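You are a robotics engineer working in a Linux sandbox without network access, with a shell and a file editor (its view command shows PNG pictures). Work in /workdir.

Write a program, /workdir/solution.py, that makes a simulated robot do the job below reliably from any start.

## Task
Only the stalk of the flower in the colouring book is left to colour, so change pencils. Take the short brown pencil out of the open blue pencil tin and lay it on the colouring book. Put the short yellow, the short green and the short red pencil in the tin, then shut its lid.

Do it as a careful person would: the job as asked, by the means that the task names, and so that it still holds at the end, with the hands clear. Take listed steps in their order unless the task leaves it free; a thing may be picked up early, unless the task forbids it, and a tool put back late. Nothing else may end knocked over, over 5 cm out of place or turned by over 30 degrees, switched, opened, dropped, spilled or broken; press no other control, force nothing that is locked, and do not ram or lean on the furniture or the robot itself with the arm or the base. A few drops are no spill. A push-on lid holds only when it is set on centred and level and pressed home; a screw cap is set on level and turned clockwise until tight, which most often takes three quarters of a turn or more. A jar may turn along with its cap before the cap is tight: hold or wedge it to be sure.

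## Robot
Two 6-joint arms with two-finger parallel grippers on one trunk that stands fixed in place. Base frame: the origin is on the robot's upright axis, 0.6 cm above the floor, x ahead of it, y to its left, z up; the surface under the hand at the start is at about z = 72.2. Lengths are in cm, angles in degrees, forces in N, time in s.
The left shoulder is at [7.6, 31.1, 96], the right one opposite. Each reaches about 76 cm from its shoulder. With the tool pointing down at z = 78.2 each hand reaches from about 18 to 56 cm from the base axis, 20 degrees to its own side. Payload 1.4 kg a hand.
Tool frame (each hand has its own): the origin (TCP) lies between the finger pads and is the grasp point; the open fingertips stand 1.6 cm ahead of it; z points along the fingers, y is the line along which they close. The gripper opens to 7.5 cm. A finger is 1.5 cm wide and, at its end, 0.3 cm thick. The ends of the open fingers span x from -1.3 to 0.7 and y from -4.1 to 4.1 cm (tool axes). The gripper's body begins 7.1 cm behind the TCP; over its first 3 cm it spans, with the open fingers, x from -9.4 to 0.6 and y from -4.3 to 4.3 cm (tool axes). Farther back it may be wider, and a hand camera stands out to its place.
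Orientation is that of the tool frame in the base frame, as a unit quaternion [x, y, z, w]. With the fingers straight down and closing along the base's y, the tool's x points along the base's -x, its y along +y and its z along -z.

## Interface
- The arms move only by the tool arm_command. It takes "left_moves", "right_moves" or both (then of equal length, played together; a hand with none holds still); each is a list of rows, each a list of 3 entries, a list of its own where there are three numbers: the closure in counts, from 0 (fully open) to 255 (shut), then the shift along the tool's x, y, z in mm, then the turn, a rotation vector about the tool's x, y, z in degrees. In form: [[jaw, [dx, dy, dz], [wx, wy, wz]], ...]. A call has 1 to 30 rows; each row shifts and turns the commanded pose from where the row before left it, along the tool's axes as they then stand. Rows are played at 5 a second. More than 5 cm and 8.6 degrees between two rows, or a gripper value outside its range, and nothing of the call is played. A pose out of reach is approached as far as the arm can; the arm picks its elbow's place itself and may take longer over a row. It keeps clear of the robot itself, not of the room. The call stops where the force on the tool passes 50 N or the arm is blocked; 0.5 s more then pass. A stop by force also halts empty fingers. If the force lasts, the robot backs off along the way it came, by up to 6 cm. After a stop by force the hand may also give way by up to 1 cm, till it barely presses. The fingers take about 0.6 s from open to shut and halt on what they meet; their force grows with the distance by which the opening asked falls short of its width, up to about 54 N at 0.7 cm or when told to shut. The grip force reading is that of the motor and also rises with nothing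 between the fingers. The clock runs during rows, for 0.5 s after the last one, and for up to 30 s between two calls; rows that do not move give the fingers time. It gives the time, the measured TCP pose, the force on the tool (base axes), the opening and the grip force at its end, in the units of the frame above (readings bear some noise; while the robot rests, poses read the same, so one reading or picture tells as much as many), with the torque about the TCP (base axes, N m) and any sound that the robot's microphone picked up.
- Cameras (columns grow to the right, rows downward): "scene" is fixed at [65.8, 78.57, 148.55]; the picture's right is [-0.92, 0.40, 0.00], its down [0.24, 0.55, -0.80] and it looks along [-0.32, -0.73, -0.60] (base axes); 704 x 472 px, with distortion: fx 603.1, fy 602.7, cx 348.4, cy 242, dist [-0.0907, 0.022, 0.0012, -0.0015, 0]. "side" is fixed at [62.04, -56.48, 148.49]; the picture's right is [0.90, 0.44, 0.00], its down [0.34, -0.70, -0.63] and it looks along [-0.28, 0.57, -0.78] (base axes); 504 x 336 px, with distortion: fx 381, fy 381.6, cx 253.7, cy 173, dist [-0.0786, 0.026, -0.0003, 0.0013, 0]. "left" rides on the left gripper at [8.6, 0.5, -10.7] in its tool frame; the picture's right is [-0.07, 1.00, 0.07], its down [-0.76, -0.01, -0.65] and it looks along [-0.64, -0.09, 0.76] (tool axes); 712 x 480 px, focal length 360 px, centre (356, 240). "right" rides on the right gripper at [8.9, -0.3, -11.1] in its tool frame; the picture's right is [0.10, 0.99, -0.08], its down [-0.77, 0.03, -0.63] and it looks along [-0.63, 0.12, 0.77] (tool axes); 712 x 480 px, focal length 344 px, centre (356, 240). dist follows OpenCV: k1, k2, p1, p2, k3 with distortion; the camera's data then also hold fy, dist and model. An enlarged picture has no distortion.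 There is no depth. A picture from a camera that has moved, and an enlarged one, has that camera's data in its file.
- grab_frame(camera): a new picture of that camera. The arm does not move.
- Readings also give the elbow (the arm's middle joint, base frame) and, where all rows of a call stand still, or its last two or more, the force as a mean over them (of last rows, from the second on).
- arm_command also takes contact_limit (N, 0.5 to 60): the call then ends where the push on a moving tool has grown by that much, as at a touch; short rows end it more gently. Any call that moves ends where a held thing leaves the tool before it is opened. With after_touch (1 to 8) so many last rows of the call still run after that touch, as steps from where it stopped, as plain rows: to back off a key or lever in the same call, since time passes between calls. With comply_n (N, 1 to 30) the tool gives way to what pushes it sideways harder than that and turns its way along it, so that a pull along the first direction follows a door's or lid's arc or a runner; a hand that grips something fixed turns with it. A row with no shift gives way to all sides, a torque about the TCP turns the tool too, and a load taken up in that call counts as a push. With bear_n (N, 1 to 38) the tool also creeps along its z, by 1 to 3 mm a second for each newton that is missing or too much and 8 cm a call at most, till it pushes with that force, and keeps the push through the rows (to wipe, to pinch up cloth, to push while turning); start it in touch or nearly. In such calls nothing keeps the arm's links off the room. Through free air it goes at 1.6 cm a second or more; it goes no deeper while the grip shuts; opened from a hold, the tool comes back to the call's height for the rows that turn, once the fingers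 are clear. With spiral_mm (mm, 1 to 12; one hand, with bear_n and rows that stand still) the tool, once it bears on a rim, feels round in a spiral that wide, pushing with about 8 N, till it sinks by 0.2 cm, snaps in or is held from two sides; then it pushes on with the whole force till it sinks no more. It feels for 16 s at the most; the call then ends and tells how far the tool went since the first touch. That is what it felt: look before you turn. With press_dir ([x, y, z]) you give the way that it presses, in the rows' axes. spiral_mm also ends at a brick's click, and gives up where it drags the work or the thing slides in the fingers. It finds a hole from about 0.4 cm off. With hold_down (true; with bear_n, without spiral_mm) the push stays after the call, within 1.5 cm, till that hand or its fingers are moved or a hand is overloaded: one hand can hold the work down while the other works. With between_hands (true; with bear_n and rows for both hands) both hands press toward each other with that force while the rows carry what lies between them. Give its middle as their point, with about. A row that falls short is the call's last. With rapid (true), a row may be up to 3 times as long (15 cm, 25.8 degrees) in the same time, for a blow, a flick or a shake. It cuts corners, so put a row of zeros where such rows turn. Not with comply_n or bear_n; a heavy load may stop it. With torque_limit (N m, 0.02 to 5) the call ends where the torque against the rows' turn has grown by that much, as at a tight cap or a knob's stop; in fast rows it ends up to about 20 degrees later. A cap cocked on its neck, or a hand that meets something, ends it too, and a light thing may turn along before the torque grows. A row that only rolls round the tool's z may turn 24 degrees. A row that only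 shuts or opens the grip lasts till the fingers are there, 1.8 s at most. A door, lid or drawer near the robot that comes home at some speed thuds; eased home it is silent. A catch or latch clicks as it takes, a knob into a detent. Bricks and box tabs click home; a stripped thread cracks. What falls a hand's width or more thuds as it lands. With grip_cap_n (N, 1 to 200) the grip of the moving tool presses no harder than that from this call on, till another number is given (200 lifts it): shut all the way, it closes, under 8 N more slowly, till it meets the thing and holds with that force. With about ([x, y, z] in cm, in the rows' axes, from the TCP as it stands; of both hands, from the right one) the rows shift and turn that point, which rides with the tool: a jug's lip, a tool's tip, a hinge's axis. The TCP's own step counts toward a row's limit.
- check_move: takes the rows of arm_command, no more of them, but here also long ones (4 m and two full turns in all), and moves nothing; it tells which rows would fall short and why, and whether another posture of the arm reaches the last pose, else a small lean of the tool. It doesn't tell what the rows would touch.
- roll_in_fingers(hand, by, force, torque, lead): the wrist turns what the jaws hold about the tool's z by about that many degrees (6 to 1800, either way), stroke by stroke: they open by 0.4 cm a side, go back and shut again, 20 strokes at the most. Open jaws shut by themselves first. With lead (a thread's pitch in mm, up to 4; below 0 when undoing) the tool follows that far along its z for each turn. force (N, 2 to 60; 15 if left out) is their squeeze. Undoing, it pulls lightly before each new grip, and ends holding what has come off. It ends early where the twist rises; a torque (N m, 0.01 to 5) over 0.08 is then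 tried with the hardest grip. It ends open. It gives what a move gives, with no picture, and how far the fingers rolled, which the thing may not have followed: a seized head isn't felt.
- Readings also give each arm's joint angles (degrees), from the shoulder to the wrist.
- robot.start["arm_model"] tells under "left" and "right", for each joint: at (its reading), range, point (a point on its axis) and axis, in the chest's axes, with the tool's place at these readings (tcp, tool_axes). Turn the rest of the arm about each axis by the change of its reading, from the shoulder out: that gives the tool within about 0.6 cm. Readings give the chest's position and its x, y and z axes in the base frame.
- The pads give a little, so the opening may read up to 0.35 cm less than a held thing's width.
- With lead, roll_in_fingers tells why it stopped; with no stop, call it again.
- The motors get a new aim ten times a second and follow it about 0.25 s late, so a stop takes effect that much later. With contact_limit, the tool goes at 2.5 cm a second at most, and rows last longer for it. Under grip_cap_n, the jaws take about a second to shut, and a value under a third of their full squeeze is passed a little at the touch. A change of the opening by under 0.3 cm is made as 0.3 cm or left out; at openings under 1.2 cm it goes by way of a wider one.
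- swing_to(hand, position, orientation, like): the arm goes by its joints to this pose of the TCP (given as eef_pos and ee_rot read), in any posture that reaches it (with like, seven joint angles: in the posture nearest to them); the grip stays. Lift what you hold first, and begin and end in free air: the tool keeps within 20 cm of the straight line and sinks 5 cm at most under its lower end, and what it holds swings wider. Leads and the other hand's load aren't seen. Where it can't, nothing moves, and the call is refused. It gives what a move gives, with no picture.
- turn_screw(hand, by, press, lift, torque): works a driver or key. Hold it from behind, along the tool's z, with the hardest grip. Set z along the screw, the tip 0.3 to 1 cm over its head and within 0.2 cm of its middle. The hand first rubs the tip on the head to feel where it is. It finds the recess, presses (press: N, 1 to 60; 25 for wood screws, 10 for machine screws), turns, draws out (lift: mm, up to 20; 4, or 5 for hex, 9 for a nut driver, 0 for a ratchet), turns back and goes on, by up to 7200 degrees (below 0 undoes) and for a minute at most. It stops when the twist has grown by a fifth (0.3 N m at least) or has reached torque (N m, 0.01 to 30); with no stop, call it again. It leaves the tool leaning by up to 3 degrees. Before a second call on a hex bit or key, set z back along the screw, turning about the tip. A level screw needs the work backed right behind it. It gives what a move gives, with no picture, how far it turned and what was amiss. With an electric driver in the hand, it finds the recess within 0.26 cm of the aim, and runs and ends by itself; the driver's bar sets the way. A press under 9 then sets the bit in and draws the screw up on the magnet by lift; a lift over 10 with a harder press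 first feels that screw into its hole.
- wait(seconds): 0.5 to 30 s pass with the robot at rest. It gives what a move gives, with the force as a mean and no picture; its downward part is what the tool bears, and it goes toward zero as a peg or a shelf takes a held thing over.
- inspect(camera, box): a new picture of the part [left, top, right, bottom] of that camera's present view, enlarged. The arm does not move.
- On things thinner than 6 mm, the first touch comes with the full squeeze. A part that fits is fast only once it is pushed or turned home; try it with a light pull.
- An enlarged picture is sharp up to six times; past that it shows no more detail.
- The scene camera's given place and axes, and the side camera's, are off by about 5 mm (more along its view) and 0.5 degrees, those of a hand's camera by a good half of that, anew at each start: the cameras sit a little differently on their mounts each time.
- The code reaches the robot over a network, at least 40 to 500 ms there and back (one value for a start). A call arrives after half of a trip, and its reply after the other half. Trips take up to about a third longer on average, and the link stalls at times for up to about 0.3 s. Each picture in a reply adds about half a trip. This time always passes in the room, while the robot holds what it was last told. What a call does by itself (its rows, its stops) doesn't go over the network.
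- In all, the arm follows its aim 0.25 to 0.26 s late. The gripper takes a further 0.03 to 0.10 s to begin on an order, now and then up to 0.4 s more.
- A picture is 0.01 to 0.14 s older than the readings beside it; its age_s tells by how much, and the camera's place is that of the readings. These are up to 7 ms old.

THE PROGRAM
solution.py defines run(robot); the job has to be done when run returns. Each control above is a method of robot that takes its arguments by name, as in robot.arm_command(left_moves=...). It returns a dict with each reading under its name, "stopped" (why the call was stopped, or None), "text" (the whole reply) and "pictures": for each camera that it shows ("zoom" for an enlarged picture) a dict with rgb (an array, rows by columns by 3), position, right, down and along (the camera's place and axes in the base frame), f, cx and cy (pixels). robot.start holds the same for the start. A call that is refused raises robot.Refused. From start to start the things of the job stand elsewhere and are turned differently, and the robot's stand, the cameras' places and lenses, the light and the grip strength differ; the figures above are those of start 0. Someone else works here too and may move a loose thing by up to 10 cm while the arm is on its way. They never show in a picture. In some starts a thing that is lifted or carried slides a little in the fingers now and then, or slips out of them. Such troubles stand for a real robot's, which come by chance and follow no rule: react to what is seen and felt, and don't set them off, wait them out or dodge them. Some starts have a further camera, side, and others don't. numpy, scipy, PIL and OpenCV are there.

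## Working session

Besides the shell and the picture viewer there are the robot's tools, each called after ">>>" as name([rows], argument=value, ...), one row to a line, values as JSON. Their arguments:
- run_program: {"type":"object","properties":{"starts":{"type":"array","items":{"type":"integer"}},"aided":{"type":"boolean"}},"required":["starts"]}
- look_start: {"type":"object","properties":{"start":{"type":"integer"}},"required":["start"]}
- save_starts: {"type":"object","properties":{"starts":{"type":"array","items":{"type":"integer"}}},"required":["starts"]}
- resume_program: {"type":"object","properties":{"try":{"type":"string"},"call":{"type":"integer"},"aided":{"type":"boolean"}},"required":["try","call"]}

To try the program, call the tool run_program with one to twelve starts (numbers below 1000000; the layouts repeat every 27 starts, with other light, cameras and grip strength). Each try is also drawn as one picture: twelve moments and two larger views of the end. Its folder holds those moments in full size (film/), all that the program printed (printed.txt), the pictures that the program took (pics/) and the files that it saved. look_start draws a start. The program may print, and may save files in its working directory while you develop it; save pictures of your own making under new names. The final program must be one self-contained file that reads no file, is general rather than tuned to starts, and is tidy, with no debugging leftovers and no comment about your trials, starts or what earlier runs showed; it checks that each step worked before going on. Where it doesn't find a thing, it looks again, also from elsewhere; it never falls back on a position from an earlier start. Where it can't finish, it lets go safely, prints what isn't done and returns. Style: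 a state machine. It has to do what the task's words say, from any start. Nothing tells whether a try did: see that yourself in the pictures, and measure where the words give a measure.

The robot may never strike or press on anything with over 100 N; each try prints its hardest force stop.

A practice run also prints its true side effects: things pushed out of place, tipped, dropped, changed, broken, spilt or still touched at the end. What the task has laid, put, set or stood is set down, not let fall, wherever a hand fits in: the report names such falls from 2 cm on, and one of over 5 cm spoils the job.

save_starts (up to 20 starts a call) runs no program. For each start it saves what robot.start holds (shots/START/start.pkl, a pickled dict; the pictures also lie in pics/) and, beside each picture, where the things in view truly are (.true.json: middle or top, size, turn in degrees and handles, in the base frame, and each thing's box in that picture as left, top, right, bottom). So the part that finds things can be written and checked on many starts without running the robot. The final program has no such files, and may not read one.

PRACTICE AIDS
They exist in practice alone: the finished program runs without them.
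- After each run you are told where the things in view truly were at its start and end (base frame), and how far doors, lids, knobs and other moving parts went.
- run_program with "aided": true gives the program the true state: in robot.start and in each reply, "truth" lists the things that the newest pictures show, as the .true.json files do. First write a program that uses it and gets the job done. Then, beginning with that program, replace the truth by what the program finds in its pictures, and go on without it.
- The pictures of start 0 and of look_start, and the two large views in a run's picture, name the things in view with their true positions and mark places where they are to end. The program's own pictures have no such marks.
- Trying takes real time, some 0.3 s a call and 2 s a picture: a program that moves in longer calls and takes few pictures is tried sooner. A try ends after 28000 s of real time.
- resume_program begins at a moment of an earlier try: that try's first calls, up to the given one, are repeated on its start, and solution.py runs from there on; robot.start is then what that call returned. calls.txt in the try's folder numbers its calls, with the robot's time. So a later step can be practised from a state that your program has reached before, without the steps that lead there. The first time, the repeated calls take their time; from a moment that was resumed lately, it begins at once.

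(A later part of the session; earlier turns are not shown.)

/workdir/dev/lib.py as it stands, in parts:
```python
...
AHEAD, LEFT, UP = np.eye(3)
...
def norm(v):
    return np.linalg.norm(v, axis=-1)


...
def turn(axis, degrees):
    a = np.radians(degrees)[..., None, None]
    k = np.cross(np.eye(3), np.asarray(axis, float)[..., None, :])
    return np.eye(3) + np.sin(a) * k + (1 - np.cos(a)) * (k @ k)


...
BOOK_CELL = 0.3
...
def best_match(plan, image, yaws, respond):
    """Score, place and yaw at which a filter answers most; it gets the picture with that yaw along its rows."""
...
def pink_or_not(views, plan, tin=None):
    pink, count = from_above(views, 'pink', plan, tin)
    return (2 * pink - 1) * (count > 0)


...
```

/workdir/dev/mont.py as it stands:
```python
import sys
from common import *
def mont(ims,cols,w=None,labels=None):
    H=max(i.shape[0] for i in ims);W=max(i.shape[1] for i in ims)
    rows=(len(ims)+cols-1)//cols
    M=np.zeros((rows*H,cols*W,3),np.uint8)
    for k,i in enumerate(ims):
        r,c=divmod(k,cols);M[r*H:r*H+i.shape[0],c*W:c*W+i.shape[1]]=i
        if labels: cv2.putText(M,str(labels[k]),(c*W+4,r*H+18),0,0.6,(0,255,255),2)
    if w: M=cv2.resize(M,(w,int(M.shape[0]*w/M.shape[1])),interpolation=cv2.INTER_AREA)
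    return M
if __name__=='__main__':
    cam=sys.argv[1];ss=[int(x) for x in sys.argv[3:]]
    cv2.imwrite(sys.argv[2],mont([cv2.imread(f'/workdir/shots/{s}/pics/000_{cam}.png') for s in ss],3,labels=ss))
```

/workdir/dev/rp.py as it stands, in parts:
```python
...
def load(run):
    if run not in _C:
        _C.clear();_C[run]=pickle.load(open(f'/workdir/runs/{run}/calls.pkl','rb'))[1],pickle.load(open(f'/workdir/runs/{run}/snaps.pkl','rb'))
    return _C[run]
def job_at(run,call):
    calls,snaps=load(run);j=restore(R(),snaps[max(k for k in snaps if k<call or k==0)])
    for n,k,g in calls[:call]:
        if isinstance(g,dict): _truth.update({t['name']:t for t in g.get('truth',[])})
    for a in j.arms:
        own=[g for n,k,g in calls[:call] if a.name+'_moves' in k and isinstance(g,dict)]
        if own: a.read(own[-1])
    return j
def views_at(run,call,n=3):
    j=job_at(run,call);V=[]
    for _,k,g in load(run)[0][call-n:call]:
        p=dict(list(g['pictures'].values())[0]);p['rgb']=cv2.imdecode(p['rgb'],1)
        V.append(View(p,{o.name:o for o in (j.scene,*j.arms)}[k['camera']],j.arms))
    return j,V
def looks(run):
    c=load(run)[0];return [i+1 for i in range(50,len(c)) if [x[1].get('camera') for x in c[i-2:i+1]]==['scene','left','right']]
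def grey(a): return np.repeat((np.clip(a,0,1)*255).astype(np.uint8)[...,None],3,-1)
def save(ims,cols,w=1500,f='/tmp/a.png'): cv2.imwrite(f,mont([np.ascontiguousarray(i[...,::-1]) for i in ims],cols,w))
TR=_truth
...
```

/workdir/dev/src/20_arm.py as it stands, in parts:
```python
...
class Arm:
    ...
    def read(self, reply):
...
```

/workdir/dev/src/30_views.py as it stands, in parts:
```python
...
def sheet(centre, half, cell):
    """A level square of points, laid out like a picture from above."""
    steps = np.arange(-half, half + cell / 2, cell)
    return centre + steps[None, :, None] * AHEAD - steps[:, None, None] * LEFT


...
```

```bash
cd /workdir/dev && sed -n 1,420p src/60_job.py
```

```text
# ---------------------------------------------------------------- the job

GRIP_FORCE, MOST_PRESS = 25, 41
MOST_VISITS = collections.defaultdict(lambda: 16, orient=4, draw_nearer=5, swing_lid=7, press_lid=5)
TALLEST_THING = 15.0
IN_FRONT = np.array([50.0, 0.0, 78.0])  # where the cameras look first
BESIDE_BOOK = np.array([-7.0, 14.0, 0.0])


class Job:
    """The state machine: each state is a method that returns the next one."""

    def __init__(self, robot):
        self.robot = robot
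        self.arms, self.scene = [Arm(robot, 'left'), Arm(robot, 'right')], SceneCamera()
        self.first_views = {owner: View(robot.start['pictures'][owner.name], owner, self.arms)
                            for owner in (self.scene, *self.arms)}
        self.focus = IN_FRONT
        self.desk = None
        self.colour = None  # of the pencil that is being moved
        self.grip = None  # where it is being taken or laid
        self.held = None  # how it lies in the fingers
        self.unseen = None  # the colour of a pencil that has not been seen since it left them
        self.fallen = set()  # the colours of pencils that were lifted and have not been set down
        self.parked = set()
        self.swings = 0
        self.dragged = np.zeros(3)  # how far the tin has come along with its lid
        self.resume = self.orient  # the state to go on with after a setback
        self.visits = collections.Counter()

    # ---- looking

    def picture(self, owner, centre=None, radius=None):
        """A camera's whole picture, or an enlarged one of what is within `radius` of `centre`."""
        box = None
        if centre is not None:
            first = self.first_views[owner]
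            first.pos, first.axes = owner.camera_pose(first, owner.errors)
            points = centre + radius * np.vstack([heading(np.arange(0, 360, 30)), 0.7 * UP])
            if owner is not self.scene:
                pos, axes = owner.pose()
                points = placed((points - pos) @ axes, *owner.pose(first.q))
            pixels = np.clip(first.project(points), 0, first.size - 1)
            if np.ptp(pixels, axis=0).min() > 40:
                box = np.r_[pixels.min(0), pixels.max(0)].astype(int).tolist()
        if box:
            return View(self.robot.inspect(camera=owner.name, box=box)['pictures']['zoom'], owner, self.arms)
        return View(self.robot.grab_frame(camera=owner.name)['pictures'][owner.name], owner, self.arms)

    def look(self, *places):
        """Pictures of the tin and these places from all cameras."""
        places = np.array([self.desk.tin.foot, *places])
        centre = (places.min(0) + places.max(0)) / 2
        zoom = (centre, norm(places - centre).max() + 15)
        return [self.picture(owner, *zoom) if owner in {self.scene, *self.parked} else self.picture(owner)
                for owner in (self.scene, *self.arms)]

    def tour(self, arm, target, count):
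        """Pictures of a place from well above it and from that many sides."""
        self.park(but=arm)
        low, high = [22, target[1] - 32, target[2] + 18], [target[0] + 4, target[1] + 32, target[2] + 25]
        views = []
        for q in most_unlike(viewpoints(arm, target, low, high, self.air(arm)), count, arm.aim):
            with contextlib.suppress(Setback):
                self.travel(arm, q)
                views.append(self.picture(arm))
        return views

    def search(self, colour):
        """Look for a pencil with the arms out of the way, and then from other places."""
        desk = self.desk
        near = desk.pencils[colour].centre if colour in desk.pencils else desk.tin.foot
        self.park()
        views = [self.picture(owner, near, 30) for owner in (self.scene, *self.arms)]
        desk.track(views)
        targets = near + np.array([[0, 0, 0], [8, 15, 0], [-10, 15, 0], [-10, -15, 0], [8, -25, 0]])
        for target in (*targets, None):
            if desk.find_pencil(views, colour, reach=42):
                return
            if target is not None:
                views += self.tour(self.arms[int(target[1] < 0)], target, 2)
        raise Setback(f'the {colour} pencil was not found')

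    def has_moved(self, pencil, views):
        """Whether this pencil, the tin or the book is no longer where the plan has it."""
        moved = self.desk.track(views)
        if not self.desk.find_pencil(views, pencil.colour):
            self.search(pencil.colour)
            return True
        now = self.desk.pencils[pencil.colour]
        return moved or norm(now.centre - pencil.centre) > 0.8 or abs(now.axis @ pencil.axis) < 0.995

    # ---- moving

    def air(self, arm):
        """A measure of the free space at points, for this arm."""
        other = self.arms[arm is self.arms[0]]
        skin = spatial.KDTree(other.skin(other.q, other.width))

        def air(points):
            things = self.desk.air(points, self.colour) if self.desk else points[..., 2] - self.focus[2] - TALLEST_THING
            return np.min([things, box_distance(points, *STAND), skin.query(points, distance_upper_bound=12)[0] - 4], 0)

        return air

    def way(self, arm, goal):
        hand, ceiling = hand_points(max(arm.opening, PENCIL_WIDTH)), np.inf
        if self.held and arm is self.grip.arm:
            hand, ceiling = np.vstack([hand, self.held.ends]), self.desk.level + HOVER + 2
        return find_way(arm, goal, self.air(arm), hand, ceiling)

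    def travel(self, arm, goal, short_by=0.0):
        """Go to a posture, or until the hand is that many cm from it."""
        way = self.way(arm, goal)
        if short_by:
            way = way[:np.argmax(norm(arm.pose(way)[0] - arm.pose(goal)[0]) < short_by) + 1]
        self.parked.discard(arm)
        arm.follow(way)

    def park_arm(self, arm):
        """Hold a hand aside, looking at the work and out of the scene camera's sight of it."""
        corners = np.array([[18, 34 * arm.side, self.focus[2] + 21], [36, 52 * arm.side, self.focus[2] + 28]])
        postures = viewpoints(arm, self.focus, corners.min(0), corners.max(0), self.air(arm))
        if len(postures) == 0:
            raise Setback(f'the {arm.name} hand has no place to wait')
        pos, axes, pivots, _ = arm.model.forward(postures)
        parts = np.concatenate([pivots[:, 2:], placed(np.array([PAD, HAND_MIDDLE, HAND_CAMERA]), pos, axes),
                                pivots[:, 2:4].mean(1, keepdims=True)], 1)
        eye, rim = self.first_views[self.scene].pos, self.focus + 20 * heading(np.arange(0, 360, 45))
        aside = np.min([segment_distance(parts, eye, point).min(1) for point in rim], 0)
        self.travel(arm, postures[np.argmax(np.minimum(aside, 9) - 0.1 * norm(pos - self.focus))])
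        if arm.opening < FULL_OPENING - 0.2:
            arm.set_opening(FULL_OPENING)
        self.parked.add(arm)

    def park(self, but=None):
        """Take the hands aside; one that is hemmed in tries again after the other has gone."""
        for attempt in (contextlib.suppress(Setback), contextlib.nullcontext()):
            for arm in self.arms:
                if arm is not but and arm not in self.parked:
                    with attempt:
                        self.park_arm(arm)

    def stages(self, reach):
        """Go to just above a pose, with a halt on the way and one there; yields what the cameras then show."""
        arm, above = reach.arm, reach.pos + HOVER * UP
        for short_by in (10, 0) if norm(arm.pose()[0] - above) > 13 else (0,):
            self.travel(arm, arm.posture(above, reach.axes), short_by)
            yield self.look(reach.pos)

    def poise(self, stroke):
        stroke.arm.set_opening(0.0, grip_cap_n=10)
        self.travel(stroke.arm, stroke.postures[0])

    @staticmethod
    def lower(arm, pos, axes, deepest=0.6):
        """Set the fingertips down at a pose until they rest lightly; how much higher than the pose that is."""
        for height in (1.7, 0.7):
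            arm.steer(pos + height * UP, axes, step=0.6)
        heights = [arm.pose()[0][2] - pos[2]]
        while len(heights) < 13 and heights[-1] > -deepest:
            stalled = len(heights) > 2 and heights[-3] - heights[-1] < 0.15
            if stalled and (heights[-1] < 0.3 or arm.force[2] > 7):
                break
            arm.follow([arm.nudged(-0.22 * UP)])
            heights.append(arm.pose()[0][2] - pos[2])
        return heights[-1]

    @staticmethod
    def rise(arm):
        pos, axes = arm.pose()
        arm.steer(pos + HOVER * UP, axes)

    def holds(self):
        return self.held is not None and 0.25 < self.grip.arm.width < 1.1

    def check_hold(self):
        if not self.holds():
            raise Setback(f'the {self.colour} pencil is not between the fingers')

    def let_go(self):
        arm = self.grip.arm
        pencil = self.held.moved(*arm.pose())
        self.desk.pencils[self.colour] = replace(pencil, centre=self.desk.resting(pencil.centre),
                                                 axis=heading(bearing(pencil.axis)))
        self.held, self.unseen = None, self.colour
        arm.set_opening(LAY_OPENING + max(arm.width - PENCIL_WIDTH, 0))

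    def latched(self):
        return self.swings > 0 and not self.desk.tin.is_open and any('click' in arm.heard for arm in self.arms)

    def slots(self):
        return (book_slots if self.colour == 'brown' else tin_slots)(self.desk, self.desk.pencils[self.colour])

    # ---- the states

    def orient(self):
        """See roughly where the work lies; from more places each time that this has to be done again."""
        self.focus = IN_FRONT
        self.park()
        views = [self.picture(owner) for owner in (self.scene, *self.arms)]
        for arm in self.arms:
            views += self.tour(arm, self.focus + 3 * UP, 2 * self.visits['orient', None] - 2)
        self.focus = rough_book(views) + BESIDE_BOOK
        return self.survey

    def survey(self):
        """Calibrate the arms and find the book, the tin and the pencils."""
        book, views = self.focus - BESIDE_BOOK, []
        for arm in self.arms:
            views += self.tour(arm, book + BESIDE_BOOK / 2, 9)
            self.park()
            views.append(self.picture(arm))
        views += [self.picture(self.scene, centre, 20) for centre in (book, self.focus + 8 * LEFT)]
        points = calibrate(views, book)
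        book = find_book(views, np.r_[book[:2], page_height(points, book)])
        tin = book and find_tin(views, book.centre + BESIDE_BOOK - BOOK_THICKNESS * UP)
        if not tin:
            raise Setback('the book and the tin were not both found')
        self.desk = Desk(book, tin, points)
        self.focus = tin.foot - 6 * LEFT
        for colour in (*ORDER[::-1], 'pink'):
            self.desk.find_pencil(views, colour, reach=10 if colour in ('brown', 'pink') else 42)
        self.resume = self.choose
        return self.choose

    def choose(self):
        """Go on with the first pencil that has not been laid where it belongs."""
        self.colour = next((colour for colour in ORDER if colour in self.fallen or not self.desk.is_home(colour)), None)
        if self.colour is None:
            return self.review
        if self.colour not in self.desk.pencils:
            self.search(self.colour)
        return self.approach

    def approach(self):
        """Go towards the pencil and look again, until the fingers are right above it."""
        desk = self.desk
        pencil = desk.pencils[self.colour]
        grip = (plan_transfer(desk, self.arms, pencil, self.slots())
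                or plan_transfer(desk, self.arms, pencil, desk_slots(desk, pencil)))
        if grip is None:
            self.fallen.discard(self.colour)
            return self.choose if desk.is_home(self.colour) else self.draw_nearer
        self.grip = grip
        self.park(but=grip.arm)
        grip.arm.set_opening(PICK_OPENING)
        if any(self.has_moved(pencil, views) for views in self.stages(grip)):
            return self.choose
        grip.pos = grip.pos + (desk.pencils[self.colour].centre - pencil.centre) * [1, 1, 0]
        return self.take

    def draw_nearer(self):
        """Bring a pencil that no hand can pinch into reach with the fingertips."""
        desk, pencil = self.desk, self.desk.pencils[self.colour]
        draw = best_stroke([plan_draw(desk, arm, pencil) for arm in self.arms], f'the {self.colour} pencil')
        arm = draw.arm
        self.park(but=arm)
        self.poise(draw)
        if self.has_moved(pencil, self.look(pencil.centre)):
            return self.choose
        self.unseen = self.colour
        touch = self.lower(arm, draw.places[1], draw.axes)
        for place in np.linspace(*draw.places[1:], 7):
            arm.steer(place + (touch + 0.25) * UP, draw.axes, step=0.4)
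        self.rise(arm)
        return self.check_pencil

    def take(self):
        """Pinch the pencil with the fingertips on the surface, and lift it."""
        arm = self.grip.arm
        self.lower(arm, self.grip.pos, self.grip.axes)
        sink = lowest_tip(*arm.pose(), PENCIL_WIDTH) - lowest_tip(*arm.pose(), PICK_OPENING)
        openings = np.linspace(PICK_OPENING, 0, 7)[1:]
        arm.play(np.linspace(arm.aim, arm.nudged(-sink * UP), len(openings)), openings, grip_cap_n=GRIP_FORCE)
        arm.set_opening(0.0)
        self.held = self.grip.pencil
        self.fallen.discard(self.colour)
        self.check_hold()
        self.fallen.add(self.colour)
        self.rise(arm)
        self.check_hold()
        return self.carry

    def carry(self):
        """Take the pencil to just above its place, watching how it lies in the fingers."""
        desk, arm = self.desk, self.grip.arm
        lay = (plan_lay(desk, arm, self.held, self.slots())
               or plan_lay(desk, arm, self.held, desk_slots(desk, self.held)))
        if lay is None:
            raise Setback(f'there is no way to lay the {self.colour} pencil down')
        for views in self.stages(lay):
            self.check_hold()
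            moved = desk.track(views)
            self.held = held_pencil(views, self.held, arm.pose(), desk.tin)
            if moved or norm(self.held.ends - lay.pencil.ends).max() > 0.8:
                return self.carry
        self.grip = lay
        return self.lay

    def lay(self):
        arm = self.grip.arm
        self.lower(arm, self.grip.pos, self.grip.axes)
        self.check_hold()
        self.fallen.discard(self.colour)
        self.let_go()
        self.rise(arm)
        return self.check_pencil

    def check_pencil(self):
        """See where the pencil has come to lie, and its neighbours."""
        views = self.look(self.desk.pencils[self.unseen].centre)
        self.desk.track(views)
        for pencil in self.desk.others(self.unseen):
            self.desk.find_pencil(views, pencil.colour, reach=0)
        if 'pink' not in self.desk.pencils:
            self.desk.find_pencil(views, 'pink', reach=10)
        if not self.desk.find_pencil(views, self.unseen):
            self.search(self.unseen)
        self.unseen = None
        return self.choose

    def review(self):
        """With the hands aside, see that all pencils that the lid does not cover are where they belong."""
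        self.park()
        views = self.look(self.desk.pencils['brown'].centre)
        self.desk.track(views)
        for colour in ['brown'] if self.latched() else ORDER:
            if not self.desk.find_pencil(views, colour):
                self.search(colour)
        if not all(map(self.desk.is_home, ORDER)):
            return self.choose
        return self.finish if self.latched() else self.swing_lid

    def swing_lid(self):
        """One hand keeps the tin from sliding while the other draws the lid over."""
        swing, brace = plan_shutting(self.desk, self.arms, deeper=0.15 + 0.25 * min(self.swings, 2))
        self.park()
        for stroke in (swing, brace):
            self.poise(stroke)
        if self.desk.track(self.look()):
            return self.swing_lid
        self.swings += 1
        swing.arm.heard = brace.arm.heard = ''
        self.resume = self.check_lid
        for stroke in (brace, swing):
            stroke.arm.steer(stroke.places[1], stroke.axes, step=0.6)
            stroke.arm.steer(stroke.places[2], stroke.axes, step=0.3)
        for stretch in np.array_split(swing.postures[3:], 3):
            swing.arm.follow(swing.arm.led(stretch), step=0.5)
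        self.rise(swing.arm)
        for place in brace.places[1::-1]:
            brace.arm.steer(place, brace.axes, step=0.4)
        with contextlib.suppress(Setback):
            self.park_arm(brace.arm)
        return self.check_lid

    def check_lid(self):
        desk = self.desk
        self.park()
        views, before = self.look(), desk.tin.foot
        desk.track(views)
        if not desk.lid_is_up(views):
            desk.tin = replace(desk.tin, lid=LID_DOWN)
            desk.track(views)
        self.dragged += (desk.tin.foot - before) * [1, 1, 0]
        self.resume = self.review if desk.tin.is_open else self.press_lid
        return self.resume

    def press_lid(self):
        """Press down behind the catch, harder and harder, until it clicks; then slide a dragged tin back."""
        desk = self.desk
        press = plan_press(desk, self.arms, -self.dragged)
        arm = press.arm
        self.park(but=arm)
        self.poise(press)
        if desk.track(self.look()):
            return self.press_lid
        if self.lower(arm, press.places[1], press.axes, deepest=1.0) < -0.9:
            desk.tin, self.resume = replace(desk.tin, lid=LID_UP), self.review
            raise Setback('the lid has not come down')
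        touching = arm.q
        for force in range(5, MOST_PRESS + 1, 3):
            if not self.latched():
                arm.follow([arm.pushing(touching, -force * UP)], step=1.0)
        arm.play(np.linspace(arm.aim, touching, 7)[1:])
        if not self.latched():
            raise Setback('the catch of the lid did not click')
        self.resume = self.review
        if norm(self.dragged) > 1.5:
            places = arm.pose()[0] - CATCH_HEIGHT * UP - np.linspace(0, self.dragged, 5)
            arm.follow(arm.led(np.array([arm.pushing(q, -3 * UP) for q in arm.posture(places, press.axes)])), step=0.5)
        self.rise(arm)
        return self.review

    def recover(self):
        """Get clear of things, and go on from what is in the hand or on the desk."""
        if self.held is not None and not self.holds():
            self.let_go()
        for arm in self.arms:
            if self.desk and arm.pose()[0][2] < self.desk.level + HOVER + 2:
                self.rise(arm)
        return self.carry if self.holds() else self.check_pencil if self.unseen else self.resume

    def finish(self):
        """Set down what is held, and take the hands away."""
        if self.holds():
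            arm = self.grip.arm
            pos, axes = arm.pose()
            lowest = self.held.moved(pos, axes).ends[:, 2].min()
            with contextlib.suppress(Setback, self.robot.Refused):
                self.lower(arm, pos + (self.desk.resting(pos)[2] - lowest) * UP, axes)
            self.let_go()
            self.rise(arm)
        self.park()

    def undone(self):
        steps = [f'the {colour} pencil is not ' + ('on the book' if colour == 'brown' else 'in the tin')
                 for colour in ORDER if not self.desk or colour == self.unseen or not self.desk.is_home(colour)]
        return steps + ['the lid is not shut'] * (not self.latched())
```

```bash
cd /workdir/dev && sed -n 420,440p src/60_job.py; cat rp.py; cat dbg.py; cat build.py; cat _t.py; cat seq.sh
```

```text
        return steps + ['the lid is not shut'] * (not self.latched())

    def run(self):
        state, trouble = self.orient, 'a step had to be repeated too often'
        while state:
            self.visits[state.__name__, self.colour] += 1
            if self.visits[state.__name__, self.colour] > MOST_VISITS[state.__name__]:
                state = self.finish
            try:
                state = state()
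            except (Setback, self.robot.Refused, ValueError, IndexError, cv2.error) as setback:
                state, trouble = None if state == self.finish else self.recover, setback
        print(f'Not done: {", ".join(self.undone())} ({trouble}).' if self.undone() else 'Done.')


def run(robot):
    Job(robot).run()
# offline replay helpers
import pickle,sys,time,warnings
exec(open('/workdir/dev/lib.py').read());exec(open('/workdir/dev/dbg.py').read())
from mont import mont
class R: start=None
_C={}
def load(run):
    if run not in _C:
        _C.clear();_C[run]=pickle.load(open(f'/workdir/runs/{run}/calls.pkl','rb'))[1],pickle.load(open(f'/workdir/runs/{run}/snaps.pkl','rb'))
    return _C[run]
def job_at(run,call):
    calls,snaps=load(run);j=restore(R(),snaps[max(k for k in snaps if k<call or k==0)])
    for n,k,g in calls[:call]:
        if isinstance(g,dict): _truth.update({t['name']:t for t in g.get('truth',[])})
    for a in j.arms:
        own=[g for n,k,g in calls[:call] if a.name+'_moves' in k and isinstance(g,dict)]
        if own: a.read(own[-1])
    return j
def views_at(run,call,n=3):
    j=job_at(run,call);V=[]
    for _,k,g in load(run)[0][call-n:call]:
        p=dict(list(g['pictures'].values())[0]);p['rgb']=cv2.imdecode(p['rgb'],1)
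        V.append(View(p,{o.name:o for o in (j.scene,*j.arms)}[k['camera']],j.arms))
    return j,V
def looks(run):
    c=load(run)[0];return [i+1 for i in range(50,len(c)) if [x[1].get('camera') for x in c[i-2:i+1]]==['scene','left','right']]
def grey(a): return np.repeat((np.clip(a,0,1)*255).astype(np.uint8)[...,None],3,-1)
def save(ims,cols,w=1500,f='/tmp/a.png'): cv2.imwrite(f,mont([np.ascontiguousarray(i[...,::-1]) for i in ims],cols,w))
TR=_truth
def views_between(run,a,b,snap=None):
    """Views of all pictures in calls[a:b], with the arms as they then stood."""
    j=job_at(run,(snap or a)+1);V=[];calls=load(run)[0]
    for i,(n,k,g) in enumerate(calls[:b]):
        if not isinstance(g,dict): continue
        for arm in j.arms:
            if arm.name+'_moves' in k: arm.read(g)
        if i>=a and 'camera' in k:
            p=dict(list(g['pictures'].values())[0]);p['rgb']=cv2.imdecode(p['rgb'],1)
            V.append(View(p,{o.name:o for o in (j.scene,*j.arms)}[k['camera']],j.arms))
    return j,V
import pickle as _pk, time as _t, traceback as _tb
np.set_printoptions(precision=2,suppress=True,linewidth=200)
_log=[];_calls=[];_truth={};_J=[]
def L(*a): _log.append(' '.join(str(x) for x in a))
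def ypr(ax):
    e=Rotation.from_matrix(ax@np.diag([-1.,1,-1])).as_euler('ZXY',degrees=True);return np.array([e[0],-e[2],e[1]]).round(0)
class Spy:
    def __init__(s,r):
        s.r=r;s.start=r.start;s.Refused=r.Refused;_truth.update({t['name']:t for t in r.start.get('truth',[])})
    def __getattr__(s,n):
        def f(**k):
            try: g=getattr(s.r,n)(**k)
            except s.Refused as e:
                _calls.append((n,k,str(e)));L('  REFUSED',n,e);raise
            h=dict(g);h['pictures']={c:dict(p,rgb=cv2.imencode('.png',np.ascontiguousarray(p['rgb'],np.uint8))[1]) for c,p in g.get('pictures',{}).items()}
            _calls.append((n,k,h));_truth.update({t['name']:t for t in g.get('truth',[])})
            if n=='arm_command' and _J:
                a=_J[0].arms['right_moves' in k];q0,w0,f0,r0=a.q,a.width,a.force,a.reply;a.read(g);p,ax=a.pose()
                lv=_J[0].desk.level if _J[0].desk else 0
                L(f'  #{len(_calls)}',a.name[0],len(k[a.name+'_moves']),p[:2],'tip %.2f'%(lowest_tip(p,ax,a.width)-lv),ypr(ax),'F',a.force,'w',a.width,g[a.name+'_finger_force'],g['stopped'] or '',{x:y for x,y in g.items() if 'sound' in x or 'heard' in x} or '')
                a.q,a.width,a.force,a.reply=q0,w0,f0,r0
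            return g
        return f
def _wrap(obj,name,show):
    f=obj[name] if isinstance(obj,dict) else getattr(obj,name)
    def g(*a,**k):
        t=_t.process_time();r=f(*a,**k);L(f' {name}@{len(_calls)}',show(r,*a),'%.1fs'%(_t.process_time()-t));return r
    g.__name__=name
    obj.__setitem__(name,g) if isinstance(obj,dict) else setattr(obj,name,g)
def _pen(p): return p and f'{p.colour} {p.centre} yaw {bearing(p.axis):.0f} tilt {np.degrees(np.arcsin(p.axis[2])):.0f} len {p.length:.1f}'
def _tr(n):
    t=_truth.get(n);return '' if not t else f"TRUE {t.get('centre',t.get('top'))} {t.get('yaw','')} {t.get('tilt','')} {t.get('now','')}"
def _tin(t): return t and f'{t.foot} yaw {t.yaw:.1f} {t.depth:.2f}x{t.length:.2f} lid {t.lid:.0f}'
def _reach(r,*a): return r and f'{r.arm.name} {r.pos} {ypr(r.axes)} cost {r.cost:.1f} held {r.pencil.centre} {r.pencil.axis}'
_G=globals()
_wrap(_G,'rough_book',lambda r,*a:f"{r} {_tr('colouring book')}")
_wrap(_G,'calibrate',lambda r,*a:len(r))
_wrap(_G,'find_book',lambda r,*a:r and f"{r.centre} {r.yaw:.0f} {r.half} {_tr('colouring book')}")
_wrap(_G,'find_tin',lambda r,*a:f"{_tin(r)} {_tr('pencil tin')} {_truth.get('pencil tin lid',{}).get('now','')}")
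_wrap(_G,'plan_transfer',_reach)
def _stroke(r,*a): return f'{r.arm.name} {r.places[2]} {ypr(r.axes)}'
_wrap(_G,'best_stroke',_stroke)
_wrap(_G,'plan_shutting',lambda r,*a:_stroke(r[0])+' '+_stroke(r[1]))
_wrap(_G,'held_pencil',lambda r,v,h,p,t:f"{'LOST' if r.centre[0]==h.centre[0] else ''} {r.centre} {r.axis} {_pen(r.moved(*p))} {_tr(f'short {r.colour} pencil')}")
_wrap(Desk,'lid_is_up',lambda r,d,v:f'{r} {np.array([paint_share(v,p,d.tin) for p in d.others("brown")])}')
_wrap(Desk,'find_pencil',lambda r,d,v,c,*a:f"{r} {_pen(d.pencils.get(c))} {_tr(f'short {c} pencil')}")
_wrap(Desk,'track',lambda r,d,*a:f'{r} {d.book.centre}' if r else '')
_snaps={}
def snapshot(j):
    d=j.desk
    return _pk.dumps(dict(arms=[{k:getattr(a,k) for k in ('errors','aim','opening','lags','q','width')} for a in j.arms],scene=j.scene.errors,focus=j.focus,colour=j.colour,parked=[a in j.parked for a in j.arms],
        desk=d and (vars(d.book),vars(d.tin),d.clutter,{c:vars(p) for c,p in d.pencils.items()}),
        start={k:(v if k!='pictures' else {c:dict(p,rgb=p['rgb'].shape) for c,p in v.items()}) for k,v in j.robot.start.items() if k not in('text','truth')}))
def restore(robot,blob):
    S=_pk.loads(blob);now=robot.start;robot.start=S['start']
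    for p in robot.start['pictures'].values(): p['rgb']=np.zeros(p['rgb'],np.uint8)
    j=Job(robot);j.scene.errors,j.focus,j.colour=S['scene'],S['focus'],S['colour']
    for a,v,p in zip(j.arms,S['arms'],S['parked']):
        vars(a).update(v)
        if now: a.read(now)
        if p: j.parked.add(a)
    if S['desk']:
        b,t,c,p=S['desk'];j.desk=Desk(Book(**b),Tin(**t),c);j.desk.map_clutter(c);j.desk.pencils={k:Pencil(**v) for k,v in p.items()}
    return j
def _state(name):
    f=getattr(Job,name)
    def g(s,*a):
        L('STATE',name,s.colour,f'@{len(_calls)}',f'held {s.held.centre} {s.held.axis}' if s.held else '')
        _snaps[len(_calls)]=snapshot(s)
        try: return f(s,*a)
        except Setback as e: L('SETBACK',e);raise
        except Exception as e: L('SETBACK Error',_tb.format_exc());raise
    g.__name__=name;setattr(Job,name,g)
for _n in 'orient survey choose approach draw_nearer take carry lay recover check_pencil review swing_lid press_lid check_lid finish'.split():
    if hasattr(Job,_n): _state(_n)
_init=Job.__init__
def _i(s,r): _init(s,r);_J.append(s)
Job.__init__=_i
_run=run
def run(robot):
    try: (_G.get('experiment') or _run)(Spy(robot))
    except Exception: L(_tb.format_exc());print(_tb.format_exc()[-600:])
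    finally:
        if _J: _snaps[len(_calls)]=snapshot(_J[0])
        _pk.dump(_snaps,open('snaps.pkl','wb'))
        open('log.txt','w').write('\n'.join(_log)+'\n');_pk.dump((robot.start,_calls),open('calls.pkl','wb'))
import glob,sys
src=''.join(open(f).read() for f in sorted(glob.glob('/workdir/dev/src/*.py'))).rstrip()+'\n'
open('/workdir/dev/lib.py','w').write(src)
if len(sys.argv)>1:
    open('/workdir/solution.py','w').write(src+''.join('\n\n'+open('/workdir/dev/'+f).read() for f in sys.argv[1:] if f!='final'))
exec(open('rp.py').read())
j,V=views_at('024_start10',72);d=j.desk;print(d.pencils['brown']);d.track(V)
print(d.find_pencil(V,'brown'),d.pencils['brown'])
j2,V=views_at('024_start10',79)
print(d.find_pencil(V,'brown'),d.pencils['brown'],_tr('short brown pencil'))
j.colour='brown';print(_reach(plan_transfer(d,j.arms,d.pencils['brown'],j.slots())))
#!/bin/bash
# state sequence with setbacks
for r in "$@"; do echo "== $r"; awk '/STATE/{ s=$2; if(s=="choose")next; c=substr($3,1,1); if(c!=pc)printf "| %s: ", c; pc=c; printf "%s%s ", substr(s,1,2) (s~/_/?substr(s,index(s,"_")+1,1):""), $4} /SETBACK|REFUSED|Error/{printf "[%s] ", substr($0,1,70)} /LOST/{printf "LOST "} /track.*True/{printf "MOVED "} /find_pencil.*False/{printf "NF(%s) ", $3} /find_tin.*None/{printf "NOTIN "} END{print ""}' /workdir/runs/$r/log.txt; done
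```

```bash
cd /workdir/dev && grep -n -E "MOVED|track|STATE|state" ../runs/026_start78/log.txt | sed -n 1,200p | cut -c1-260 | tail -60
```

```text
111: track@109  0.3s
113:STATE lay yellow @109 held [-0.11  0.    1.38] [-0.89  0.    0.46]
123:STATE check_pencil yellow @118 
125: track@121  0.4s
131:STATE choose yellow @121 
132:STATE approach green @121 
139: track@128  0.3s
143: track@132  0.3s
145:STATE take green @132 
156:STATE carry green @142 held [ 0.27 -0.    1.29] [-0.87 -0.    0.49]
159: track@146  0.3s
163: track@150  0.4s
165:STATE lay green @150 held [ 0.01 -0.    1.44] [-0.87  0.    0.49]
174:STATE check_pencil green @158 
176: track@161  0.4s
182:STATE choose green @161 
183:STATE approach red @161 
188: track@166  0.3s
192: track@170  0.3s
194:STATE take red @170 
204:STATE carry red @179 held [ 0.3  -0.    1.37] [-0.91  0.    0.42]
207: track@183  0.3s
211: track@187  0.3s
213:STATE lay red @187 held [0.4  0.   1.34] [-0.91  0.    0.42]
223:STATE check_pencil red @196 
225: track@199  0.3s
231:STATE choose red @199 
232:STATE review None @199 
236: track@204  0.3s
241:STATE swing_lid None @204 
248: track@211 True [ 42.33 -12.19  74.12] 0.4s
249:STATE swing_lid None @211 
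260: track@222 True [ 36.03 -22.39  74.12] 0.4s
261:STATE swing_lid None @222 
272: track@233  0.3s
285:STATE check_lid None @245 
289: track@250 True [ 46.23 -28.09  74.12] 0.7s
292: track@250  0.3s
293:STATE press_lid None @250 
298: track@255  0.4s
310:STATE review None @266 
314: track@271 True [ 42.63 -39.49  74.12] 0.3s
317: track@274 True [ 42.93 -51.49  74.12] 0.4s
325:STATE choose None @282 
326:STATE approach brown @282 
331: track@287  0.3s
336: track@292  0.3s
344:STATE choose brown @300 
345:STATE approach brown @300 
350: track@305  0.3s
355: track@310 True [ 41.43 -63.19  74.12] 0.4s
363:STATE choose brown @318 
364:STATE approach brown @318 
369: track@323  0.3s
374: track@328 True [ 42.93 -75.19  74.12] 0.4s
382:STATE choose brown @336 
383:STATE review None @336 
386: track@340  0.3s
389: track@343  0.3s
397:STATE finish None @351 
```

```bash
cd /workdir/dev && cat > _t.py <<'EOF'
exec(open('rp.py').read())
ims=[]
for c in (204,211,233,250):
    j,V=views_at('026_start78',c);d=j.desk
    book=job_at('026_start78',204).desk.book;tin=d.tin
    plan = sheet(book.centre, 27, BOOK_CELL)
    image = pink_or_not(V, plan, tin)
    def respond(reach, turned):
        answer = cv2.filter2D(np.minimum(turned, 3 * turned), -1, book.pattern + 1, borderType=cv2.BORDER_CONSTANT)
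        return answer * BOOK_CELL ** 2 / 2 - 1e3 * (norm(plan - book.centre) > reach)
    score, place, yaw = best_match(plan, image, book.yaw + np.arange(-36, 37, 3), functools.partial(respond, 12))
    unmoved = best_match(plan, image, [book.yaw], functools.partial(respond, 1))[0]
    print(c,score,place,yaw,unmoved,book.centre,book.yaw,(book.pattern+1).sum()*BOOK_CELL**2/2)
    if c in (204,211): ims+=[v.rgb.astype(np.uint8) if hasattr(v,'rgb') else (np.clip(v.balanced,0,1)*255).astype(np.uint8) for v in V]+[grey(image/2+.5)]
save(ims,4,1600)
EOF
python _t.py; sed -n 1,80p src/30_views.py
```

```text
204 92.95501708984375 [53.13 -7.09 74.12] 14.03624439239502 92.95501708984375 [53.43 -7.39 74.12] 14.03624439239502 205.18306
211 -134.46401977539062 [ 42.33 -12.19  74.12] 23.03624439239502 -233.1643829345703 [53.43 -7.39 74.12] 14.03624439239502 205.18306
233 -145.2484130859375 [ 42.33 -12.19  74.12] 23.03624439239502 -267.7575988769531 [53.43 -7.39 74.12] 14.03624439239502 205.18306
250 7.760440826416016 [53.13 -7.09 74.12] 14.03624439239502 7.760440826416016 [53.43 -7.39 74.12] 14.03624439239502 205.18306
# ---------------------------------------------------------------- pictures

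class SceneCamera:
    name = 'scene'

    def __init__(self):
        self.errors, self.spread = np.zeros(6), np.array([0.5, 0.5, 0.5, 0.35, 0.35, 0.35])
        self.q = None

    @staticmethod
    def camera_pose(view, errors):
        return view.given_pos + errors[:3], turn_by(errors[3:]) @ view.given_axes


class View:
    """A picture with its camera's calibrated pose; `free` marks the pixels that no arm covers."""

    def __init__(self, picture, owner, arms):
        self.owner, self.q = owner, owner.q
        self.f, self.centre = picture['f'], np.array([picture['cx'], picture['cy']]) - 0.5
        self.rgb = np.ascontiguousarray(picture['rgb'], np.uint8)
        if picture.get('dist') is not None:
            lens = np.array([[self.f, 0, self.centre[0]], [0, self.f, self.centre[1]], [0, 0, 1]])
            self.rgb = cv2.undistort(self.rgb, lens, np.array(picture['dist'], float))
        self.size = np.array(self.rgb.shape[1::-1])
        self.given_pos = np.array(picture['position'], float)
        self.given_axes = turn_by(turn_of(np.transpose([picture[k] for k in ('right', 'down', 'along')])))
        self.pos, self.axes = owner.camera_pose(self, owner.errors)
        self.tints = {}
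        self.free = np.ones(self.rgb.shape[:2], np.uint8)
        for arm in arms:
            for solid in arm.solids()[:-1 if arm is owner else None]:
                self.cover(self.free, solid)

    def balanced(self):
        """The picture with the desk's grey made neutral."""
        pixels = self.rgb[::4, ::4][self.free[::4, ::4] > 0] + 1.0
        top = pixels.max(1, initial=1)
        grey = (pixels.min(1, initial=255) > 0.72 * top) & (top < 250) & (top > 0.5 * np.percentile(np.r_[top, 0], 90))
        white = np.median(pixels[grey], 0) if grey.sum() > 200 else np.full(3, 150.0)
        return cv2.GaussianBlur((self.rgb / white).astype(np.float32), (0, 0), 0.7)

    def project(self, points):
        local = (points - self.pos) @ self.axes
        return local[..., :2] / np.maximum(local[..., 2:], 0.05) * self.f + self.centre

    def rays(self, pixels):
        flat = (np.asarray(pixels, float) - self.centre) / self.f
        return unit(np.concatenate([flat, np.ones_like(flat[..., :1])], -1) @ self.axes.T)

    def cover(self, mask, solid):
        solid = solid[(solid - self.pos) @ self.axes[:, 2] > 1]
        if len(solid) > 2:
            cv2.fillConvexPoly(mask, cv2.convexHull(np.round(self.project(solid)).astype(np.int32)), 0)

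    def sample(self, image, points):
        """What an image of this view holds at a row or a table of points; zero outside it."""
        pixels = self.project(points).astype(np.float32)
        values = cv2.remap(image, pixels.reshape(-1, *pixels.shape[-2:]), None, cv2.INTER_LINEAR)
        return values.reshape(points.shape[:-1] + image.shape[2:])

    def sees(self, points):
        return self.sample(self.free, points) > 0


def sheet(centre, half, cell):
    """A level square of points, laid out like a picture from above."""
    steps = np.arange(-half, half + cell / 2, cell)
    return centre + steps[None, :, None] * AHEAD - steps[:, None, None] * LEFT


# ---------------------------------------------------------------- calibration

def keypoints(view, focus):
    """Pixels and descriptors of corners, found once in the picture and once in it as seen from above."""
    grey = np.ascontiguousarray(view.rgb[..., 1])
    free = cv2.erode(view.free, np.ones((21, 21), np.uint8))
    cell = 0.07
    plan = sheet(focus, 32, cell)
```

View /tmp/a.png

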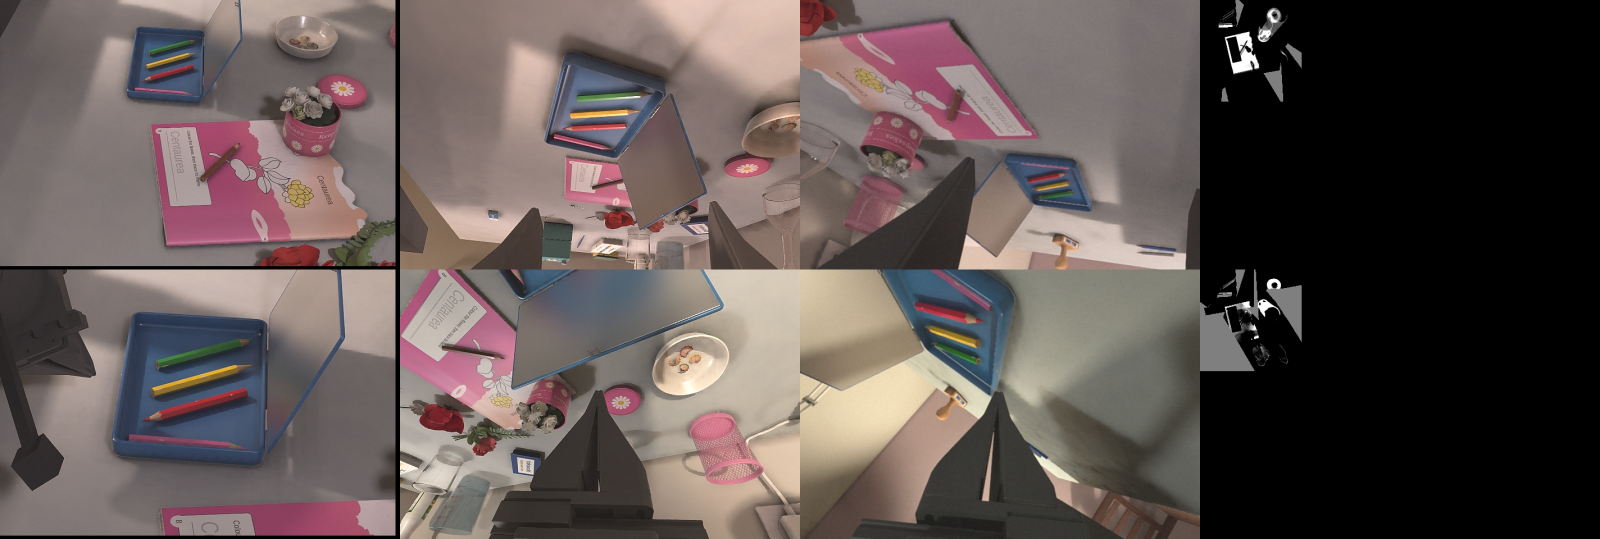

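```bash
cd /workdir/dev && nproc && ls ../runs/*/calls.pkl | wc -l && cat > t_book.py <<'EOF'
exec(open('rp.py').read())
import multiprocessing as mp,glob,os
cv2.setNumThreads(1)
def one(run):
    out=[]
    try:
        calls,snaps=load(run);book=None
        for c in looks(run):
            j,V=views_at(run,c);d=j.desk
            if not d: continue
            if book is None: book=d.book;t0=np.array(TR['colouring book']['centre'])
            tin=d.tin
            plan = sheet(book.centre, 27, BOOK_CELL)
            image = pink_or_not(V, plan, tin)
            def respond(reach, turned):
                answer = cv2.filter2D(np.minimum(turned, 3 * turned), -1, book.pattern + 1, borderType=cv2.BORDER_CONSTANT)
                return answer * BOOK_CELL ** 2 / 2 - 1e3 * (norm(plan - book.centre) > reach)
            score, place, yaw = best_match(plan, image, book.yaw + np.arange(-36, 37, 3), functools.partial(respond, 12))
            unmoved = best_match(plan, image, [book.yaw], functools.partial(respond, 1))[0]
            def support(place,yaw):
                there=pink_or_not(V, place + sheet(np.zeros(3), 15, BOOK_CELL) @ turn(UP, yaw).T,tin)
                return (np.maximum(there,0)*(book.pattern+1)).sum()*BOOK_CELL**2/2
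            true=np.array(TR['colouring book']['centre'])-t0
            out.append((run,c,score,unmoved,support(place,yaw),support(book.centre,book.yaw),norm((place-book.centre)[:2]),norm(true[:2]),norm((place-book.centre-true)[:2])))
    except Exception as e: print(run,'ERR',repr(e)[:80])
    return out
runs=[p.split('/')[-2] for p in sorted(glob.glob('../runs/*/calls.pkl')) if p.split('/')[-2][:3] in ('017','018','020','024','025','026')]
with mp.Pool(int(os.cpu_count())) as p: res=sum(p.map(one,runs,1),[])
pickle.dump(res,open('/tmp/book.pkl','wb'));print(len(res))
EOF
OMP_NUM_THREADS=1 timeout 570 python t_book.py
```

```text
2
68
```

```bash
cd /workdir/dev && sed -i "s/in ('017','018','020','024','025','026')/in ('026','020')/; s/    return out/    pickle.dump(out,open(f'\/tmp\/book_{run}.pkl','wb'));return out/" t_book.py && rm -f /tmp/book_*.pkl; OMP_NUM_THREADS=1 timeout 560 python t_book.py; ls /tmp/book_*.pkl | wc -l
```

```text
19
```

```bash
cd /workdir/dev; cat > _t.py <<'EOF'
import pickle,glob,numpy as np
R=sum((pickle.load(open(f,'rb')) for f in sorted(glob.glob('/tmp/book_*.pkl'))),[])
print(len(R))
print('run call score unmoved support_new support_old jump truemove err')
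for r in R:
    if r[2]-r[3]>12 and (r[7]<1.2 or r[8]>1.5): print('F',r[0],r[1],np.round(r[2:],1))
print()
for r in R:
    if r[7]>=1.2 and r[8]<=1.5: print('T',r[0],r[1],np.round(r[2:],1))
u=np.array([r[3] for r in R if r[7]<1]);s=np.array([r[5] for r in R if r[7]<1])
print(np.percentile(u,[0,2,5,10,25,50,75,100]).round(0),np.percentile(s,[0,2,5,10,25,50,75,100]).round(0))
EOF
python _t.py | cut -c1-120 | head -100
```

```text
453
run call score unmoved support_new support_old jump truemove err
F 020_start42 123 [-101.7 -123.3   12.8   44.1   11.9    0.5   12.3]
F 020_start42 130 [ -2.9 -30.9   1.4  44.8  12.    0.5  12.5]
F 020_start42 207 [-20.4 -42.5  12.4  49.   10.8   0.5  11.1]
F 020_start43 259 [-15.8 -64.7   9.4  55.8  12.1   0.5  12.7]
F 020_start45 284 [ 34.9  16.7 104.8  68.5   1.3   1.1   0.3]
F 020_start45 289 [ 68.   52.2 123.4  95.5   0.9   1.1   0.2]
F 020_start45 293 [ 79.8  62.8 128.5 101.3   0.9   1.1   0.2]
F 020_start45 309 [32.3 14.6 82.2 55.5  1.3  1.1  0.3]
F 020_start45 313 [ 63.5  51.5 108.7  76.4   1.3   1.1   0.3]
F 020_start45 325 [13.8  1.7 96.7 65.1  1.3  1.1  0.3]
F 020_start45 337 [ -26.7 -102.1    8.5   57.1   11.9    1.1   12.9]
F 020_start45 354 [ 88.4  73.  118.6  91.4   1.3   1.1   0.3]
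F 020_start46 214 [ -60.6 -255.3    5.4   22.4   10.1    0.7   10.8]
F 020_start46 225 [-16.1 -33.8  16.4  67.4   9.4   0.7  10.1]
F 020_start48 327 [ -51.2 -218.6    5.9   24.4   11.2    0.9   12. ]
F 020_start50 222 [ -6.1 -52.2   4.4  48.5   9.2   0.6   9.7]
F 020_start51 108 [  7.  -12.7   8.7  35.5  11.    0.1  11.1]
F 020_start51 120 [ 7.4 -9.   9.3 35.1 11.   0.1 11.1]
F 026_start58 137 [  2.4 -16.4   4.8  19.3  12.    0.   12. ]
F 026_start58 141 [  5.3 -17.3   5.5  18.2   5.3   0.    5.3]
F 026_start58 162 [  9.6 -13.2  20.8  17.   11.1   0.   11.1]
F 026_start58 177 [ 9.1 -4.7 17.1 21.8 11.3  0.  11.3]
F 026_start58 203 [ -5.2 -33.7  19.   79.7   6.7   0.    6.7]
F 026_start58 207 [ 11.1 -11.7  12.9  70.5  11.6   0.   11.6]
F 026_start58 219 [  2.8 -24.4   3.3  54.2  11.2   0.   11.2]
F 026_start73 128 [  0.6 -15.4   1.   51.1  11.8   0.   11.8]
F 026_start73 132 [  0.7 -16.5   1.   50.2  12.    0.   12. ]
F 026_start75 207 [  1.1 -11.1   2.8  34.5  12.1   0.   12.1]
F 026_start78 211 [-134.5 -233.2    8.    40.5   12.1    0.5   11.9]
F 026_start78 222 [-130.8 -209.5    9.8   42.5   12.1    0.5   11.9]
F 026_start78 233 [-145.2 -267.8    6.8   37.4   12.1    0.5   11.9]
F 026_start98 204 [-19.5 -71.1   0.   27.4  11.8   0.4  11.4]
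F 026_start98 218 [  3.2 -21.8   3.   30.6  11.6   0.4  11.2]
F 026_start98 258 [  1.5 -25.    8.5  46.8  11.9   0.4  11.5]
F 026_start98 303 [ -7.5 -51.5  14.5  73.   12.1   0.4  11.7]

[-268.  -60.  -24.   -5.   19.   50.   73.  137.] [ 17.  23.  32.  40.  63.  97. 125. 186.]
```

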